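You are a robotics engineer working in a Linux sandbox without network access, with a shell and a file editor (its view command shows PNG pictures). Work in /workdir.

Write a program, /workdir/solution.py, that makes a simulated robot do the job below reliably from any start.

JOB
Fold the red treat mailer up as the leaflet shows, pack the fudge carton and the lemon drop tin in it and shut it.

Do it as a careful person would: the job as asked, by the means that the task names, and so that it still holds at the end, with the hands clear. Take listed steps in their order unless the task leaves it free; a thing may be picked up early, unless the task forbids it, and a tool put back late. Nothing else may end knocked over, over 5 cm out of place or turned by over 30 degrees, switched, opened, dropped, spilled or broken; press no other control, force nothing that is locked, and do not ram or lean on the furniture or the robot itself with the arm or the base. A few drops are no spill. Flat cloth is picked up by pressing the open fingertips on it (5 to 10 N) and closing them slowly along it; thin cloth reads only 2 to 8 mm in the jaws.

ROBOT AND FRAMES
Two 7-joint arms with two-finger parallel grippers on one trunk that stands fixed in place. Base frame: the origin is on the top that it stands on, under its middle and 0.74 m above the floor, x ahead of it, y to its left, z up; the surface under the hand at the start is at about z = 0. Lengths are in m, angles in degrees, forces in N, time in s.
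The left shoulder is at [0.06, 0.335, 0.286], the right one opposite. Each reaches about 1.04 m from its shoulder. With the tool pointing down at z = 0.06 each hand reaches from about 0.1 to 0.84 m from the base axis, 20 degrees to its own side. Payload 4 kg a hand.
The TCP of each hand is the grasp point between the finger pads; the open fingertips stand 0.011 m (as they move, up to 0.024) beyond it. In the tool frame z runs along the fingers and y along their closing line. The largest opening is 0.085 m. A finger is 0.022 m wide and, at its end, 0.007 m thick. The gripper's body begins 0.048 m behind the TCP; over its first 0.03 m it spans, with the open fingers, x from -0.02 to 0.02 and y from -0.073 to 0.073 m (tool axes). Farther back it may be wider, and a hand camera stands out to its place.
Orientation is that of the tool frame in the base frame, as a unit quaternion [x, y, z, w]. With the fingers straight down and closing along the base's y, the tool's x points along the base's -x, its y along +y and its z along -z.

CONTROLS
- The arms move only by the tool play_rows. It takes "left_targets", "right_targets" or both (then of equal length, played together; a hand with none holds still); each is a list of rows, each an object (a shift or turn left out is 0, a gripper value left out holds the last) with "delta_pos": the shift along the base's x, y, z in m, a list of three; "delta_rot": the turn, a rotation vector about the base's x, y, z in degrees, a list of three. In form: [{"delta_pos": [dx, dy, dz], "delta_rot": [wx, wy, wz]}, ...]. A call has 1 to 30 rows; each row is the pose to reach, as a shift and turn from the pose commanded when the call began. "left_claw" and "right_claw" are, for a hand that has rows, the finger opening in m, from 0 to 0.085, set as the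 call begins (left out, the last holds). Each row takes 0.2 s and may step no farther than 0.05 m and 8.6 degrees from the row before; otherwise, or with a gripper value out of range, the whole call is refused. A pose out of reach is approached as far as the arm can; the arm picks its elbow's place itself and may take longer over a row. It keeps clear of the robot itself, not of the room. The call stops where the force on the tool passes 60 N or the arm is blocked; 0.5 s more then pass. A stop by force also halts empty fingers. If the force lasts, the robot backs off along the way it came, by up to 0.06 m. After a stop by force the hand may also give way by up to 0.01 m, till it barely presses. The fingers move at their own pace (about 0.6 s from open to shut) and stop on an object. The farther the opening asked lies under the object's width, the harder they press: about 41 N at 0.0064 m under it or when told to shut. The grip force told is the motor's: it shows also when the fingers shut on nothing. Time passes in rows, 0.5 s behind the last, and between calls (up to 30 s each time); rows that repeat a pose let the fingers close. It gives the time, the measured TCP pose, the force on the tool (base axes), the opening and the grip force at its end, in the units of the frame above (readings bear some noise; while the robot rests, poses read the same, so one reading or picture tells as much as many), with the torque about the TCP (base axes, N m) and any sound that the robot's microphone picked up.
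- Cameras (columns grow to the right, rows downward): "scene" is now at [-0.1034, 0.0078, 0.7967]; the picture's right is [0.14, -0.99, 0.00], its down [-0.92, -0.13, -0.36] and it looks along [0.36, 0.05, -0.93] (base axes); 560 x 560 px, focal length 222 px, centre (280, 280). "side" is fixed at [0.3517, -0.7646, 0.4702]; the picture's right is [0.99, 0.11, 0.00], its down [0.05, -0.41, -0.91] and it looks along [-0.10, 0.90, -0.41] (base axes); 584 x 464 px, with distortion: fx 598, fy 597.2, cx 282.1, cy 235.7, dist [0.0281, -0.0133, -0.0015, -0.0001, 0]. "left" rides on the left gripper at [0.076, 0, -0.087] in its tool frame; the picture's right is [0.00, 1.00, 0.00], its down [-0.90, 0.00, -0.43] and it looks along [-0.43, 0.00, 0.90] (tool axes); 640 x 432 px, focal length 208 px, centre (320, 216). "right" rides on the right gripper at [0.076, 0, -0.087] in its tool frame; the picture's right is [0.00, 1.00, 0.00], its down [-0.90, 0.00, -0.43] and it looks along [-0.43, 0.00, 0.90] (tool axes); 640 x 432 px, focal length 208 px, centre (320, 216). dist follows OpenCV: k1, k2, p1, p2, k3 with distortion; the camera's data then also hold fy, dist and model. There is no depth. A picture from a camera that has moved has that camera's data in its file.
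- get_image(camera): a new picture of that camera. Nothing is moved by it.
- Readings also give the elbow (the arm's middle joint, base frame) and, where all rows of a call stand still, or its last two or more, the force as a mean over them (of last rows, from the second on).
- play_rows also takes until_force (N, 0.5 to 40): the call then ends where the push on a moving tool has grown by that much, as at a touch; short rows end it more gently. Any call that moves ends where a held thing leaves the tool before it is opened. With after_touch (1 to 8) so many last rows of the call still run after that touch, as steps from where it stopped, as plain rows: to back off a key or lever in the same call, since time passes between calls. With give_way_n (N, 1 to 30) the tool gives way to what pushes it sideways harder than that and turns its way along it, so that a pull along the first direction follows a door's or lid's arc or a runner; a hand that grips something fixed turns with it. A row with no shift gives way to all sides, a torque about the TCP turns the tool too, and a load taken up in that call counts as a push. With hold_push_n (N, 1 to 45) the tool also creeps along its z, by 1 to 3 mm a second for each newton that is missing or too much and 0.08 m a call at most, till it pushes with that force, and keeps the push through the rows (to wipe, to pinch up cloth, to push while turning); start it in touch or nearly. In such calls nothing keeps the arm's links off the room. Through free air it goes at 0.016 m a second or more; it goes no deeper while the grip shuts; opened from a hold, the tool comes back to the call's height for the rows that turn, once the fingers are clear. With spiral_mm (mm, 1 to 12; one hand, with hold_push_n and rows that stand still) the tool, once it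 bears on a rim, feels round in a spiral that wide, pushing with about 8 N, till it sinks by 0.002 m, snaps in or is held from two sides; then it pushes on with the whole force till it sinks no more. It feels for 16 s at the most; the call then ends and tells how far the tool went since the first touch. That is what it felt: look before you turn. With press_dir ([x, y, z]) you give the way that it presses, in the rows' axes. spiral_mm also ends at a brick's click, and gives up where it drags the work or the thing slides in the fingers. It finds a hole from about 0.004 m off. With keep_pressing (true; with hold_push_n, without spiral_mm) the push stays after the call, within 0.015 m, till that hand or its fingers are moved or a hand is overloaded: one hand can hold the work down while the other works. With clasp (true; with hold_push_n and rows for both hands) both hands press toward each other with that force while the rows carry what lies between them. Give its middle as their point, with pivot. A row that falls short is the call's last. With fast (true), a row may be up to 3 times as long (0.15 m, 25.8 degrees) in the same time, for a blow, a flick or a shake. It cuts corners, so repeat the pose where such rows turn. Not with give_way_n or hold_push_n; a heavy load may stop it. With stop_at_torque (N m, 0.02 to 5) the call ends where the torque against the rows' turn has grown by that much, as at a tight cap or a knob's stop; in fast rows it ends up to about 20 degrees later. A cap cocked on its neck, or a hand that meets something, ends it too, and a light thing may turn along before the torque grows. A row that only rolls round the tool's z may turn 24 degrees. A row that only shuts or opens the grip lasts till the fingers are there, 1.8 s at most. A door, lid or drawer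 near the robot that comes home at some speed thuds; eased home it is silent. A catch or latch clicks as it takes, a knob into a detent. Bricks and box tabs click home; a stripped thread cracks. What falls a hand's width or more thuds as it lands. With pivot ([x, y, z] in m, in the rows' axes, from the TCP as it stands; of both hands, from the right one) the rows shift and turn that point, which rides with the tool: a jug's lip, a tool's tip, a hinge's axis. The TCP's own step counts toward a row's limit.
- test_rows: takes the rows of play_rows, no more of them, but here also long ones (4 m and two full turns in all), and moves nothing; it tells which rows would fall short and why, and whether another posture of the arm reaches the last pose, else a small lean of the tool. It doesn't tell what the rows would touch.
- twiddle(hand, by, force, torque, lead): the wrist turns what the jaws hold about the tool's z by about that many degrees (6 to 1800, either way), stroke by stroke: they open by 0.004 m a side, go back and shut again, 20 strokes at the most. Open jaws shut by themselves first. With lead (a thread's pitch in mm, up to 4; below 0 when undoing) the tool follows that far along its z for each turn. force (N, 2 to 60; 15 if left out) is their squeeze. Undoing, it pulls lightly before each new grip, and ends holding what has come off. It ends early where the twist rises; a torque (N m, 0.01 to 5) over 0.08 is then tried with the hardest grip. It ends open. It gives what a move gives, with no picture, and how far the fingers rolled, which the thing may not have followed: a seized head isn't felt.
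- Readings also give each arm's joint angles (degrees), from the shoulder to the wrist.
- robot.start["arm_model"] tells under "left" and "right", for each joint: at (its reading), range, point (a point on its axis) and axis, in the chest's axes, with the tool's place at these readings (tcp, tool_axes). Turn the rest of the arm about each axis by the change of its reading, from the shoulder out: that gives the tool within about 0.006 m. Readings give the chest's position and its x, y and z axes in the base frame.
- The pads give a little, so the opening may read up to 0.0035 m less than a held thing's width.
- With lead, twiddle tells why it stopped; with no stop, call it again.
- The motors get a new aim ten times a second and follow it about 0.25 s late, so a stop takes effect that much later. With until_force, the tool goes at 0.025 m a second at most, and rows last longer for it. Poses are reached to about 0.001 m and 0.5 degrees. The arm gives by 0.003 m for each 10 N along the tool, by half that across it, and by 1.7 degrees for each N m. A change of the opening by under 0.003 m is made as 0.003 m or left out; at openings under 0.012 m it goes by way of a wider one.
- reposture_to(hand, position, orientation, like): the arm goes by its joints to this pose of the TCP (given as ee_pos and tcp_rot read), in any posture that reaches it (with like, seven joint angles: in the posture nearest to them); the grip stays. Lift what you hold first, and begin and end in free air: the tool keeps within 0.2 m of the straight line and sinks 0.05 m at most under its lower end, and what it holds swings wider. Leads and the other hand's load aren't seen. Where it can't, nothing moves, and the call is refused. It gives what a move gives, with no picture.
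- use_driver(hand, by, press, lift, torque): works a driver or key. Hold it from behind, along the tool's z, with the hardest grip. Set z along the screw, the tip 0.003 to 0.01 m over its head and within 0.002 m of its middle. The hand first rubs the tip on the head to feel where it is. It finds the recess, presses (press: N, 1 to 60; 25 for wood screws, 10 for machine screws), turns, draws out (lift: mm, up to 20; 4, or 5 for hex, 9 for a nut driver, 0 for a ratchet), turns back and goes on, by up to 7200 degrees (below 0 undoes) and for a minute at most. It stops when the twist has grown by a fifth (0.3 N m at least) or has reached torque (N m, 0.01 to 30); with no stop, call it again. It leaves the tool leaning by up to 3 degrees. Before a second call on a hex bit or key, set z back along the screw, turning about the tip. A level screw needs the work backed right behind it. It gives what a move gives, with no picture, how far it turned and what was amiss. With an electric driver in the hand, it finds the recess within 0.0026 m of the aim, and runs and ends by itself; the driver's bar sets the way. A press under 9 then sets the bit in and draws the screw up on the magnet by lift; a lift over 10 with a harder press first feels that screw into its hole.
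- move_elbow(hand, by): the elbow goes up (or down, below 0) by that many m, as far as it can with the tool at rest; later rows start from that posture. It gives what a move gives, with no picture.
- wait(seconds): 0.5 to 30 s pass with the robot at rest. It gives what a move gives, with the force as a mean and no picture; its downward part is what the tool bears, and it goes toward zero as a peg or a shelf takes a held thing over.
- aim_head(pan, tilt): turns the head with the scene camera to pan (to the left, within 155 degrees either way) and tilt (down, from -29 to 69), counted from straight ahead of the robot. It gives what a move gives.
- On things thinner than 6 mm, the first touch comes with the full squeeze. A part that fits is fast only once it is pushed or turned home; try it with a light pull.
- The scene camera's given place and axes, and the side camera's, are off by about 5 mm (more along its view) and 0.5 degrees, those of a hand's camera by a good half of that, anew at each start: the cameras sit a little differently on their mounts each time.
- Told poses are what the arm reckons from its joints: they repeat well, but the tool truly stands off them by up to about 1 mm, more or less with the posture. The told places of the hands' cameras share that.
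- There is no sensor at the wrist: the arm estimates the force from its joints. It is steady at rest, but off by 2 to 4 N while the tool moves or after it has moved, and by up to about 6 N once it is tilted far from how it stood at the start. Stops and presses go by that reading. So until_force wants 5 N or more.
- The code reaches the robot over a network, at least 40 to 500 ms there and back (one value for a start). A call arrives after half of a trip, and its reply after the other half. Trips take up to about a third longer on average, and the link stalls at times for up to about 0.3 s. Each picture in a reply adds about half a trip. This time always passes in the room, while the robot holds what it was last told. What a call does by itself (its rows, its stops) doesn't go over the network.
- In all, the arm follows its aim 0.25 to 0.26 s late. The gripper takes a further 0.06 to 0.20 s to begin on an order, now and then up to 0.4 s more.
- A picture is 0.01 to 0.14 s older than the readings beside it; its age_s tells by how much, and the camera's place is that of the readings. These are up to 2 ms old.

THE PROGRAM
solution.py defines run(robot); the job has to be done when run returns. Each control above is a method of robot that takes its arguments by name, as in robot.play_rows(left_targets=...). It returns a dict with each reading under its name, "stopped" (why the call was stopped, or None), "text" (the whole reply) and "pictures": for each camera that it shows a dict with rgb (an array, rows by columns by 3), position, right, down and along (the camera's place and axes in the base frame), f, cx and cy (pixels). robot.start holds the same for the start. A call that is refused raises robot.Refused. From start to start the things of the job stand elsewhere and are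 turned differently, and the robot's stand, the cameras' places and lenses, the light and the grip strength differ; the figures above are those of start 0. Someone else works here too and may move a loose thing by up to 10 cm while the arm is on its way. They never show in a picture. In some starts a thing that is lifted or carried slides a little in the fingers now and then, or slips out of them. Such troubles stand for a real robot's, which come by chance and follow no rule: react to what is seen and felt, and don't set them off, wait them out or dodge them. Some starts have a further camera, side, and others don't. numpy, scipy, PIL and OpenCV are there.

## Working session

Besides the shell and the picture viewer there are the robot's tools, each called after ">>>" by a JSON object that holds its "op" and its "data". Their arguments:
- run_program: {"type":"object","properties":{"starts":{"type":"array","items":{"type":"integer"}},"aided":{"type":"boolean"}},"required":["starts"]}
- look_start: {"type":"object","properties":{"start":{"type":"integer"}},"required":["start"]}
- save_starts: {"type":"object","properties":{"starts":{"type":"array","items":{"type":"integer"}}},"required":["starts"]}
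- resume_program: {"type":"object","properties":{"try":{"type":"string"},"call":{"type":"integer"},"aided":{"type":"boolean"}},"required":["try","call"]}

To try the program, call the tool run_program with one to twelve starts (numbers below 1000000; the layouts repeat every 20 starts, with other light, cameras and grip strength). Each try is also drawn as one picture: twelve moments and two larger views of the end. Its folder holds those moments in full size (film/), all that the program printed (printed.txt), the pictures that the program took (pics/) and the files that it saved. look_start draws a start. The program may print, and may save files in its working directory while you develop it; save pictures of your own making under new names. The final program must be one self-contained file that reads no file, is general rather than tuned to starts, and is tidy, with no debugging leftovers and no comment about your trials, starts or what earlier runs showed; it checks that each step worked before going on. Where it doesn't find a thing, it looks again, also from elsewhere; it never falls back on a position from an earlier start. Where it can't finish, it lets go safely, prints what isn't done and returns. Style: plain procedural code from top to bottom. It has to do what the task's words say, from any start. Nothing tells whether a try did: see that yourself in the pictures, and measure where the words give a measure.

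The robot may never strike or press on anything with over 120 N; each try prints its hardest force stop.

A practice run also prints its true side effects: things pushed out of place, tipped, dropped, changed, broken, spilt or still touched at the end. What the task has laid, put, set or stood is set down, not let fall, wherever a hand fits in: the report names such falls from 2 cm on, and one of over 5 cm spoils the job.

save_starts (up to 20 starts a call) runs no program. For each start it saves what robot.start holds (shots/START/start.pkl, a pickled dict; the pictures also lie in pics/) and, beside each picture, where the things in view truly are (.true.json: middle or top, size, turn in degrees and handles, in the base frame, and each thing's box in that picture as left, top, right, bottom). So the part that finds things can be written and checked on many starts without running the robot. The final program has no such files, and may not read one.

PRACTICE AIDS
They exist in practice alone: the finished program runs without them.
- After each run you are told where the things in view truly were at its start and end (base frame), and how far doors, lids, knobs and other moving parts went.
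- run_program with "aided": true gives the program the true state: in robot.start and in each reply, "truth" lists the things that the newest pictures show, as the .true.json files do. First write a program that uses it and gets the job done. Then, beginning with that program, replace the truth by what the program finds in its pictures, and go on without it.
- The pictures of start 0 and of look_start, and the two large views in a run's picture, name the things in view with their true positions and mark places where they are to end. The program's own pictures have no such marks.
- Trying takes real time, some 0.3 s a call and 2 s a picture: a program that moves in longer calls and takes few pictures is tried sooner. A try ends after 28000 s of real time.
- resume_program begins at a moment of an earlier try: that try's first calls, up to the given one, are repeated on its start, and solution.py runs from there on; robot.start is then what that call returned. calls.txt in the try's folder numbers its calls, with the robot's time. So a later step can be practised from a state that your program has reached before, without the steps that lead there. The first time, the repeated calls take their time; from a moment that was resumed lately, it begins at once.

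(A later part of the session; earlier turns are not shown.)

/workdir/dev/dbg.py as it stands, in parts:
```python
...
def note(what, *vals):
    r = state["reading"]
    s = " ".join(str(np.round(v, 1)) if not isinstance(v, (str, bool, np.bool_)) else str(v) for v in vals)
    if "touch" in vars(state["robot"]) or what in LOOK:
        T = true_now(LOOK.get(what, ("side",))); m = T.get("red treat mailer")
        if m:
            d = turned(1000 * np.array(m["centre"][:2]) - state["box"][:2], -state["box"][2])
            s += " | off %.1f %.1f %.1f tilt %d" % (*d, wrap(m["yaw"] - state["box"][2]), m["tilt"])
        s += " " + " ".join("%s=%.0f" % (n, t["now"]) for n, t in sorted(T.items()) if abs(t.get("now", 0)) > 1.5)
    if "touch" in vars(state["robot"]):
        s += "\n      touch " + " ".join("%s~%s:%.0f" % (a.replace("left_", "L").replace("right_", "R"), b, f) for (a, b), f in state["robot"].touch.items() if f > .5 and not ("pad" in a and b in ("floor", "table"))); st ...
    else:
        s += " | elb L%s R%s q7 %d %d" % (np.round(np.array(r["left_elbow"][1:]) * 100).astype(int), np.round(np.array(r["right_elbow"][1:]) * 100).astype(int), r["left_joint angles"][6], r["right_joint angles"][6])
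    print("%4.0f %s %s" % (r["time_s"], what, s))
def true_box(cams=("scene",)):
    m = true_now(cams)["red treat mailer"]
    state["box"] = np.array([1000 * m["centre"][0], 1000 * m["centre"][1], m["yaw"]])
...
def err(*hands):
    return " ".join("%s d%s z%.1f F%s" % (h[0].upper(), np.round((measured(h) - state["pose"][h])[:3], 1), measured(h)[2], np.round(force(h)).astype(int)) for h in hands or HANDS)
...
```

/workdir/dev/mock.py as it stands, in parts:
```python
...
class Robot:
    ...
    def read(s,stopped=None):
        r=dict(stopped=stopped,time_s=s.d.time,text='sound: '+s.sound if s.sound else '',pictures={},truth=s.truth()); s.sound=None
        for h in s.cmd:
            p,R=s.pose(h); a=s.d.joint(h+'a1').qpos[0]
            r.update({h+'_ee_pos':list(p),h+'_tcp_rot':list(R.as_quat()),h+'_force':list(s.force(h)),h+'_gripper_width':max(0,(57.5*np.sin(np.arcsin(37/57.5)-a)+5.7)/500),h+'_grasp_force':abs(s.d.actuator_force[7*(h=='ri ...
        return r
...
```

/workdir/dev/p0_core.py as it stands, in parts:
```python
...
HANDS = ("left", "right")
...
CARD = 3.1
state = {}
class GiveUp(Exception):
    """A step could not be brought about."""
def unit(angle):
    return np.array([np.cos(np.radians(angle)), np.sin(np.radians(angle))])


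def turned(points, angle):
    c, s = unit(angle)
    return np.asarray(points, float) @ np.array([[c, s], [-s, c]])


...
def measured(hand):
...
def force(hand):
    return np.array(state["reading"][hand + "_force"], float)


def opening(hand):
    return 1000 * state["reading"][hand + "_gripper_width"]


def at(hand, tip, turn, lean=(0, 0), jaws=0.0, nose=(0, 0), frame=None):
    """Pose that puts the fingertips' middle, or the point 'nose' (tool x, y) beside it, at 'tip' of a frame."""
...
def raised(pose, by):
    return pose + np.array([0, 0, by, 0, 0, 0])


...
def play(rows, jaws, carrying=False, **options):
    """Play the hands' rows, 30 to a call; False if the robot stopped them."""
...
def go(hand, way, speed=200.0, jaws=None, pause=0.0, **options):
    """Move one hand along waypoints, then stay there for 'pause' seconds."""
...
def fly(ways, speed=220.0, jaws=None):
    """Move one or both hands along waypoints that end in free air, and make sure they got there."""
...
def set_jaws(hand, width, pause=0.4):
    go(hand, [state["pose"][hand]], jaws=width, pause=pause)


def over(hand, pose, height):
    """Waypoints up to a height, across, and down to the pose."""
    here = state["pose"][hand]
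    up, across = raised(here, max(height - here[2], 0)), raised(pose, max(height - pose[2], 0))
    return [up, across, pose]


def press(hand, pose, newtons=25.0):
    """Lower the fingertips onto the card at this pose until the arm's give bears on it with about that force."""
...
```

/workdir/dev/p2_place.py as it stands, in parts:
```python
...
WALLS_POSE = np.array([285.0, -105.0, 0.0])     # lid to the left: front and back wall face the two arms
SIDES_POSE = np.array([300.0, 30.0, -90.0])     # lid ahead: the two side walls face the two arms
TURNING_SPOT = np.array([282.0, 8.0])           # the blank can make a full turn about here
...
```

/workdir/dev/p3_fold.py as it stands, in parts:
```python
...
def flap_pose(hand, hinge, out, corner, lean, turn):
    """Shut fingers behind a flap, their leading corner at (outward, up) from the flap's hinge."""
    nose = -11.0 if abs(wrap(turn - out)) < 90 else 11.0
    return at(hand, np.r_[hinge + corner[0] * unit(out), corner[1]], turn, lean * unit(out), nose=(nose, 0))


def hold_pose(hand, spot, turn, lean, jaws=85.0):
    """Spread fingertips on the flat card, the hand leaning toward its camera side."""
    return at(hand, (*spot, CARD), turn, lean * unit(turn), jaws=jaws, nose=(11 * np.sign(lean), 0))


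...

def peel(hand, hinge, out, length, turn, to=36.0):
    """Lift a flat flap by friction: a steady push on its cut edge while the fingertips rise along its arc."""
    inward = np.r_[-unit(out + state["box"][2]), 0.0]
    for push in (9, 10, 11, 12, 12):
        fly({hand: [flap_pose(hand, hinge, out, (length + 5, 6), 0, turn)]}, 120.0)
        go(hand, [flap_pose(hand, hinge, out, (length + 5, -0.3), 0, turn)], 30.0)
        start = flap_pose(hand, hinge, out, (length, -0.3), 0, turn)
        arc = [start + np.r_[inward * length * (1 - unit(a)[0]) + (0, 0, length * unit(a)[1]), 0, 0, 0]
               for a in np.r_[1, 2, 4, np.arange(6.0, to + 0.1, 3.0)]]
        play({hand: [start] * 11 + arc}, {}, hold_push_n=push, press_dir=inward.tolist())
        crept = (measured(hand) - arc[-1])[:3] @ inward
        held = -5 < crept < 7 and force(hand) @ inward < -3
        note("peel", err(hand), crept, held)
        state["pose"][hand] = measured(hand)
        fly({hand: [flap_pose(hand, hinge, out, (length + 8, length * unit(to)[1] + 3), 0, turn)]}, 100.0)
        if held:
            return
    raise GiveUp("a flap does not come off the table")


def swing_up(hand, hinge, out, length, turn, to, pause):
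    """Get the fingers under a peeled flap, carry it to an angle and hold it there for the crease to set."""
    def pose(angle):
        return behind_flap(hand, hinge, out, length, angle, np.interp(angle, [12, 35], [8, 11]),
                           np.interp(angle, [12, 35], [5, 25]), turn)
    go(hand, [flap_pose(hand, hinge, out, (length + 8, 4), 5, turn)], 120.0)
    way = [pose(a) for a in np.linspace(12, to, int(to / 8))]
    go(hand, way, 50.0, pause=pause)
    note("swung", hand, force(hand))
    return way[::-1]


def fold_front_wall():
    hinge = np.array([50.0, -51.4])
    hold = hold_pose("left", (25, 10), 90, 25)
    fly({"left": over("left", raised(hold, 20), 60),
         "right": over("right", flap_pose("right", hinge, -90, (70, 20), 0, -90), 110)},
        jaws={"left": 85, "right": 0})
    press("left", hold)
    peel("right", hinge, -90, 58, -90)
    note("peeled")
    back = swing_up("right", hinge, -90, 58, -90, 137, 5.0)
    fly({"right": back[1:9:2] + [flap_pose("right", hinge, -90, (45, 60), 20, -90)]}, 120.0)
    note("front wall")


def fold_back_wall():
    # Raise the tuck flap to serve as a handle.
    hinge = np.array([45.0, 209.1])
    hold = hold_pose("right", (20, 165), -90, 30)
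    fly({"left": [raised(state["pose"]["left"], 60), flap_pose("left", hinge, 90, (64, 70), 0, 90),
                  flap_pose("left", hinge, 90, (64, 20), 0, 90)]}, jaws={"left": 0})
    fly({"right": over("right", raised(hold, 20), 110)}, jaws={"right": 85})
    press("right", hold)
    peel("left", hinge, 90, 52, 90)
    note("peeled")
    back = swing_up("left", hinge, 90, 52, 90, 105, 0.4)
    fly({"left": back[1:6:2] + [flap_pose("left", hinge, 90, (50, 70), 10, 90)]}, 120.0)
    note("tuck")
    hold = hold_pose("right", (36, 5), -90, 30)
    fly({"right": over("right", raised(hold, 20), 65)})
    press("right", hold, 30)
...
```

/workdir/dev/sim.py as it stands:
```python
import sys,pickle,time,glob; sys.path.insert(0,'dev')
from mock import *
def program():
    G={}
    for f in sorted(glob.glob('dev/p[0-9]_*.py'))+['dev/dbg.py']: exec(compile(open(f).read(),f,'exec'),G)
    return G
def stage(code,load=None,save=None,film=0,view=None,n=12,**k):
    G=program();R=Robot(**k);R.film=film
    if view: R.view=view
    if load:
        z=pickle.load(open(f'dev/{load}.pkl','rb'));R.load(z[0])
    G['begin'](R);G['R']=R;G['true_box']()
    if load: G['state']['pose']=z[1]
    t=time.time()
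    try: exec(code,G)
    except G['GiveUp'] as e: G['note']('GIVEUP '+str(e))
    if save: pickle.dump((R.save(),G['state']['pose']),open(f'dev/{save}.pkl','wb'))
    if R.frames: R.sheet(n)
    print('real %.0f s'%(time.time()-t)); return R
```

```bash
cd /workdir
python3 - <<'E'
s=open('dev/p3_fold.py').read()
a=s.index("def peel(");b=s.index("def swing_up")
s=s[:a]+'''def peel(hand, hinge, out, length, turn, to=36.0):
    """Lift a flat flap by friction: a steady push on its cut edge while the fingertips rise along its arc."""
    inward = np.r_[-unit(out + state["box"][2]), 0.0]
    for push in (14, 14, 16, 16, 18, 18):
        fly({hand: [flap_pose(hand, hinge, out, (length + 6, 6), 0, turn)]}, 120.0)
        go(hand, [flap_pose(hand, hinge, out, (length + 6, -0.3), 0, turn)], 30.0)
        start = flap_pose(hand, hinge, out, (length - 1, -0.3), 0, turn)
        arc = [start + np.r_[inward * length * (1 - unit(a)[0]) + (0, 0, length * unit(a)[1]), 0, 0, 0]
               for a in np.r_[1, 3, np.linspace(7, to, int(to / 5))]]
        play({hand: [start] * 9 + arc}, {}, hold_push_n=push, press_dir=inward.tolist())
        held = force(hand) @ inward < -6.5
        note("peel", err(hand), held)
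        state["pose"][hand] = measured(hand)
        fly({hand: [flap_pose(hand, hinge, out, (length + 9, length * unit(to)[1] + 3), 0, turn)]}, 100.0)
        if held:
            return
    raise GiveUp("a flap does not come off the table")


'''+s[b:]
s=s.replace('    note("peeled")\n','').replace('press("left", hold)','press("left", hold, 34)').replace('press("right", hold)','press("right", hold, 34)')
s+='''

def turn_box(goal):
    """Slide the box to another pose by its front wall."""
    def grip(box, z=36.0, y=-51.4):
        pose = at("right", (25, y, z), 180, frame=box)
        pose[3] = 180 + box[2]
        return pose
    start = state["box"]
    fly({"left": [raised(state["pose"]["left"], 30), np.array([330.0, 230.0, 230.0, 45.0, 0.0, 0.0])],
         "right": over("right", grip(start, 75, -58), 120)}, jaws={"right": 45})
    go("right", [grip(start, 36, -56)], 100.0)
    go("right", [grip(start)], 30.0, jaws=0, pause=0.6)
    if opening("right") < 1:
        raise GiveUp("the front wall is not in the fingers")
    go("right", [grip(start + (goal - start) * t) for t in np.linspace(0, 1, 12)[1:]], 120.0)
    state["box"] = goal
    set_jaws("right", 45)
    fly({"right": [grip(goal, 85)]})
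    note("turned")


def worker(side):
    """The hand that works on that end of the box (+1 or -1 along its x), and the one that holds the floor."""
    return HANDS[::-side]


def hold_floor(side):
    """The far hand comes down on the floor while the near one gets out to its end of the box."""
    hand, holder = worker(side)
    hold = hold_pose(holder, (-48 * side, -8), 90 + 90 * side, 12, jaws=30)
    fly({hand: over(hand, at(hand, (175 * side, -40, 100), 90 - 90 * side, (20 * side, 0)), 125),
         holder: over(holder, raised(hold, 25), 110)}, jaws={hand: 0, holder: 30})
    press(holder, hold, 34)


def ear_pose(side, end, angle, clear=0.0, z=22.0):
    """Shut fingers on the outer face of an ear that is folded by this angle; end is -1 at the front wall."""
    mirror = np.array([side, -end])
    along, normal = unit(angle), unit(angle - 90)
    tip = np.array([90.0, -57.0]) + 36 * along + (np.abs(normal) @ (11, 7) + CARD / 2 + clear) * normal
    lean = (np.interp(angle, [10, 90], [38, 14]), np.interp(angle, [0, 70], [0, -24])) if end > 0 else (14, 0)
    return at(worker(side)[0], (*(tip * mirror), z), 90 - 90 * side, (lean[0] * side, lean[1]))


def fold_ears(side):
    """Sweep each ear round, well past square, so that it springs back to about square."""
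    hand = worker(side)[0]
    for end in (-1, 1):
        start = ear_pose(side, end, 0, 16)
        outside = start + np.r_[turned((45 * side, 0), state["box"][2]), 0, 0, 0, 0]
        fly({hand: over(hand, outside, 100) + [start]})
        go(hand, [ear_pose(side, end, angle) for angle in np.linspace(0, 160, 14)], 70.0, pause=1.6)
        note("ear", err(hand))
        fly({hand: [ear_pose(side, end, 135), raised(ear_pose(side, end, 125), 55),
                    at(hand, (175 * side, -20, 90), 90 - 90 * side, (25 * side, 0))]}, 150.0)
    note("ears")


def roll_side(side):
    """Raise the outer wall, roll the inner wall over the ears and pinch the two together until the tab clicks."""
    hand, out, jaws = worker(side)[0], 90 - 90 * side, 36.0
    hinge = np.array([154.6 * side, -27.0])
    fly({hand: over(hand, flap_pose(hand, hinge, out, (68, 20), 0, out), 70)})
    peel(hand, hinge, out, 59.2, out, to=44.0)

    def pose(x, z, lean, aside, width=jaws):
        """x, z: the inner face of the inner fingertip."""
        return at(hand, (x * side, -14, z), 90, (lean * side, -aside), jaws=width, nose=(0, -side * width / 2))
    fly({hand: [pose(240, 35, 0, 0), pose(232, 4, 0, 0)]}, jaws={hand: jaws})
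    go(hand, [pose(*knot) for knot in ROLL], 70.0)
    note("rolled", err(hand))
    go(hand, [pose(82, 14, 0, 14, 16), pose(85, 14, 0, 14, 10)], 25.0, jaws=0, pause=1.0)
    note("pinched", opening(hand), err(hand))
    set_jaws(hand, 26)
    fly({hand: [raised(state["pose"][hand], 70)]})
    note("side")


ROLL = [(212, 4, 0, 0), (205, 25, 10, 0), (185, 52, 22, 0), (155, 66, 30, 0), (125, 68, 30, 3), (95, 68, 30, 8),
        (66, 66, 28, 12), (62, 48, 14, 14), (60, 30, 4, 14), (60, 16, 0, 14)]
'''
open('dev/p3_fold.py','w').write(s)
s=open('dev/p2_place.py').read()
s=s.replace("[300.0, 30.0, -90.0]) ","[340.0, 0.0, -90.0])  ")
open('dev/p2_place.py','w').write(s)
s=open('dev/dbg.py').read()
s=s.replace('if f > .5 and not ("pad" in a and b in ("floor", "table"))','if f > .5 and not ("pad" in a and b in ("floor", "table", "fw", "tf", "bw", "lid"))')
s=s.replace('''    print("%4.0f %s %s" % (r["time_s"], what, s))''','''    print("%4.0f %s %s" % (r["time_s"], what, s.replace("\\n      touch ", " || ")))''')
open('dev/dbg.py','w').write(s)
E
cat > t.py <<'E'
exec(open('dev/sim.py').read())
import io,contextlib
with contextlib.redirect_stdout(io.StringIO()) as f: stage('fold_front_wall();fold_back_wall()',save='walls')
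print(f.getvalue()[-200:])
stage('''turn_box(SIDES_POSE);true_box()
for s in (1,-1): hold_floor(s);fold_ears(s)''',load='walls',save='ears',film=3,view=(0,89,1,(0,0,0)),n=20)
E
python3 t.py | cut -c1-330
```

```text
=14 rbe=-6 riw=2 rwt=-3 tf=43 || Rpada~riw:7 Rpadb~riw:7 Lwrist~WIDE:6 Lback~tf:1
  96 back wall  | off -1.5 -6.7 1.7 tilt 0 bw=78 fw=78 lid=12 riw=3 rwt=-3 tf=42 || Rpada~riw:7 Rpadb~riw:7
real 11 s

 113 turned  | off 0.1 0.8 0.1 tilt 0 bw=78 fw=78 lid=12 tf=42 || Rpada~riw:6 Rpadb~riw:6
 128 ear R d[ 0.3 -0.1  0.1] z45.4 F[2 0 0] | off 14.6 6.9 -3.3 tilt 0 bw=78 fw=66 lid=12 rfe=163 tf=42 || Lfolb~fw:4 Lcoupb~fw:2 Rwrist~HOLE:37 Rbkb~rfe:2 Rpadb~rfe:3 Rpada~rfe:4 Rbka~rfe:2
 138 ear R d[-0.4 -0.   0.2] z43.5 F[-2  0  1] | off 14.1 7.1 -3.0 tilt 0 bw=70 fw=72 lid=12 rbe=151 rfe=94 rlw=65 tf=42 || Rbka~rfe:3 Rpada~rfe:1 Lcoupb~fw:3 Rwrist~WIDE:23 Rwrist~HOLE:50 Rbka~rbe:2 Lcyl~tf:1 Rpada~rbe:3 Lcoupa~lid:1 Rcoupb~rlw:8 Rpadb~rbe:4 Rfola~rfe:4 Rbkb~rbe:2 Rcoupa~rfe:4
 140 ears  | off 14.1 7.1 -3.0 tilt 0 bw=78 fw=72 lid=12 rbe=86 rfe=94 rlw=65 tf=42 || Rwrist~HOLE:12 Lcoupb~fw:1 Rpadb~rbe:4 Rcoupa~rfe:1 Rcoupb~rlw:1
 152 ear L d[ 0. -0.  0.] z45.3 F[0 0 0] | off -70.2 59.3 6.6 tilt 0 bw=79 fw=79 lid=36 rbe=86 rfe=94 rlw=65 tf=43 || Rfolb~rlw:2 Rcoupb~rlw:26 Rpadb~rfe:1 Lwrist~HOLE:37 Lfola~fw:5 Rlinkb~rfe:2 Rpadb~row:1
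 162 ear L d[-0.   0.3  0.2] z43.4 F[0 1 1] | off -75.6 66.7 10.6 tilt 8 bw=79 fw=67 lid=36 rbe=86 rfe=97 rlw=65 tf=44 || Rlinkb~rfe:3 Lfola~fw:2 Lwrist~WIDE:23 Lcoupa~llw:1 Rbkb~row:1 Rcoupb~rlw:1 Lwrist~HOLE:50 Lcoupb~lfe:1 Rbkb~rfe:1 Lcoupb~fw:19 Lcyl~tf:21 Lfolb~fw:1 Rpadb~rfe:44 Lbkb~fw:4 Lvis~tf:2
 164 ears  | off -78.4 50.3 9.0 tilt 0 bw=79 fw=78 lid=36 rbe=86 rfe=94 rlw=65 tf=43 || Lwrist~HOLE:12 Lcoupb~fw:1
real 6 s
```

```bash
cd /workdir && ls && cat mk.sh && cat dev/p0_core.py
```

```text
__pycache__
all.png
dev
mk.sh
pics
runs
shots
solution.py
start0
summ.py
t.py
t2.py
v.png
#!/bin/bash
# usage: mk.sh 'body of run'   -> solution.py (dev build)
cd /workdir; (cat dev/p[0-9]_*.py dev/dbg.py; python3 - "$1" <<'P'
import sys,textwrap
print("\ndef run(robot):\n    begin(robot)\n    try:\n"+textwrap.indent(sys.argv[1],' '*8)+"\n    except GiveUp as e:\n        LOOK['GIVEUP']=('side','scene'); note('GIVEUP', str(e))")
P
) > solution.py; python3 -m py_compile solution.py
import re

import numpy as np
import cv2
from scipy.optimize import least_squares
from scipy.spatial.transform import Rotation

# ---------------------------------------------------------------- moving the hands
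# A hand pose is [x, y, z, turn, lean_x, lean_y] in the base frame: the TCP, the compass direction of the
# camera side of the hand, and how far the wrist leans toward +x and +y.

HANDS = ("left", "right")
TURN_FROM = {"left": -225.0, "right": -135.0}   # the wrist's travel spans a full turn from here
FINGERS_DOWN = Rotation.from_euler("x", 180, degrees=True)
CARD = 3.1

state = {}


class GiveUp(Exception):
    """A step could not be brought about."""


def unit(angle):
    return np.array([np.cos(np.radians(angle)), np.sin(np.radians(angle))])


def turned(points, angle):
    c, s = unit(angle)
    return np.asarray(points, float) @ np.array([[c, s], [-s, c]])


def wrap(angle):
    return (angle + 180.0) % 360.0 - 180.0


def orientation(pose):
    lean = Rotation.from_rotvec([-pose[5], pose[4], 0.0], degrees=True)
    return lean * Rotation.from_euler("z", pose[3], degrees=True) * FINGERS_DOWN


def tip_length(opening):
    """How far the fingertips stand beyond the TCP."""
    return np.sqrt(57.5 ** 2 - (opening / 2 - 5.7) ** 2) - 33.2


def measured(hand):
    reading = state["reading"]
    rot = Rotation.from_quat(reading[hand + "_tcp_rot"])
    tail = rot.apply([0, 0, -1.0])
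    lean = tail[:2] / max(np.hypot(*tail[:2]), 1e-9) * np.degrees(np.arccos(np.clip(tail[2], -1, 1)))
    side = (Rotation.from_rotvec([lean[1], -lean[0], 0.0], degrees=True) * rot).apply([1.0, 0, 0])
    near = reading[hand + "_joint angles"][6] * (-1 if hand == "left" else 1)
    near = state["pose"][hand][3] if hand in state["pose"] else near
    turn = near + wrap(np.degrees(np.arctan2(side[1], side[0])) - near)
    return np.r_[1000 * np.array(reading[hand + "_ee_pos"]), turn, lean]


def force(hand):
    return np.array(state["reading"][hand + "_force"], float)


def opening(hand):
    return 1000 * state["reading"][hand + "_gripper_width"]


def at(hand, tip, turn, lean=(0, 0), jaws=0.0, nose=(0, 0), frame=None):
    """Pose that puts the fingertips' middle, or the point 'nose' (tool x, y) beside it, at 'tip' of a frame."""
    x, y, yaw = state["box"] if frame is None else frame
    pose = np.zeros(6)
    pose[3] = TURN_FROM[hand] + (turn + yaw - TURN_FROM[hand]) % 360
    pose[4:] = turned(lean, yaw)
    pose[:3] = np.r_[turned(tip[:2], yaw) + (x, y), tip[2]] - orientation(pose).apply([*nose, tip_length(jaws)])
    return pose


def raised(pose, by):
    return pose + np.array([0, 0, by, 0, 0, 0])


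def in_rows(start, way, speed, count=None):
    """Even steps along the waypoints: 'speed' mm a second at the most, and within a row's turn."""
    knots = np.array([start, *way])
    steps = np.diff(knots, axis=0)
    spin = np.hypot(steps[:, 4], steps[:, 5]) + np.abs(steps[:, 3])
    length = np.maximum(np.linalg.norm(steps[:, :3], axis=1) / (0.2 * speed), spin / 8.2)
    if count is None:
        cuts = np.maximum(np.ceil(length - 1e-6), 1).astype(int)
        return [a + step * (i + 1) / n for a, step, n in zip(knots, steps, cuts) for i in range(n)]
    along = np.r_[0, np.cumsum(length + 1e-6)]
    return [np.array([np.interp(t, along, column) for column in knots.T])
            for t in np.linspace(0, along[-1], count + 1)[1:]]


def play(rows, jaws, carrying=False, **options):
    """Play the hands' rows, 30 to a call; False if the robot stopped them."""
    claws = {hand + "_claw": float(width) / 1000 for hand, width in jaws.items() if width is not None}
    while any(rows.values()):
        targets = {}
        for hand, poses in rows.items():
            start = state["pose"][hand]
            back = orientation(start).inv()
            targets[hand + "_targets"] = [
                {"delta_pos": ((pose[:3] - start[:3]) / 1000).tolist(),
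                 "delta_rot": (orientation(pose) * back).as_rotvec(degrees=True).tolist()} for pose in poses[:30]]
            state["pose"][hand] = poses[:30][-1]
        state["reading"] = state["robot"].play_rows(**targets, **claws, **options)
        stopped, claws = state["reading"]["stopped"], {}
        if not stopped:
            rows = {hand: poses[30:] for hand, poses in rows.items()}
            continue
        for hand in rows:
            state["pose"][hand] = measured(hand)
        if carrying or "left the tool" not in stopped:
            return False
        # The robot takes card that both fingers only touched for a load: go on from where it stopped.
        row = re.search(r"row (\d+)", stopped)
        row = min(int(row.group(1)) if row else 30, len(poses[:30])) - 1
        count = max(len(in_rows(state["pose"][hand], [poses[row]], 150.0)) for hand, poses in rows.items())
        rows = {hand: in_rows(state["pose"][hand], [poses[row]], 150.0, count) + poses[row + 1:]
                for hand, poses in rows.items()}
    return True


def go(hand, way, speed=200.0, jaws=None, pause=0.0, **options):
    """Move one hand along waypoints, then stay there for 'pause' seconds."""
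    rows = in_rows(state["pose"][hand], way, speed)
    done = play({hand: rows + rows[-1:] * int(round(pause / 0.2))}, {hand: jaws}, **options)
    if not done and "until_force" not in options:
        raise GiveUp("the %s hand was stopped: %s" % (hand, state["reading"]["stopped"]))
    return done


def fly(ways, speed=220.0, jaws=None):
    """Move one or both hands along waypoints that end in free air, and make sure they got there."""
    rows = {hand: in_rows(state["pose"][hand], way, speed) for hand, way in ways.items()}
    count = max(len(poses) for poses in rows.values())
    if not play({hand: poses + poses[-1:] * (count - len(poses)) for hand, poses in rows.items()}, jaws or {}):
        raise GiveUp("a hand was stopped on its way: %s" % state["reading"]["stopped"])
    for hand, way in ways.items():
        for attempt in range(3):
            off = measured(hand) - way[-1]
            if np.linalg.norm(off[:3]) < 2.0 and np.abs(off[3:]).max() < 1.5:
                break
            if attempt == 2:
                raise GiveUp("the %s hand does not get to its place" % hand)
            state["pose"][hand] = measured(hand)
            go(hand, way[-1:], 100.0)


def set_jaws(hand, width, pause=0.4):
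    go(hand, [state["pose"][hand]], jaws=width, pause=pause)


def over(hand, pose, height):
    """Waypoints up to a height, across, and down to the pose."""
    here = state["pose"][hand]
    up, across = raised(here, max(height - here[2], 0)), raised(pose, max(height - pose[2], 0))
    return [up, across, pose]


def press(hand, pose, newtons=25.0):
    """Lower the fingertips onto the card at this pose until the arm's give bears on it with about that force."""
    before = force(hand)[2]
    depth = 1.5 + 0.3 * newtons
    go(hand, [raised(pose, 3), pose, raised(pose, -depth)], 60.0)
    for attempt in range(3):
        missing = newtons - (force(hand)[2] - before)
        if missing < 0.25 * newtons:
            return depth
        depth += min(0.3 * missing, 4.0)
        go(hand, [raised(pose, -depth)], 30.0)
    raise GiveUp("the %s hand finds nothing to press on" % hand)
```

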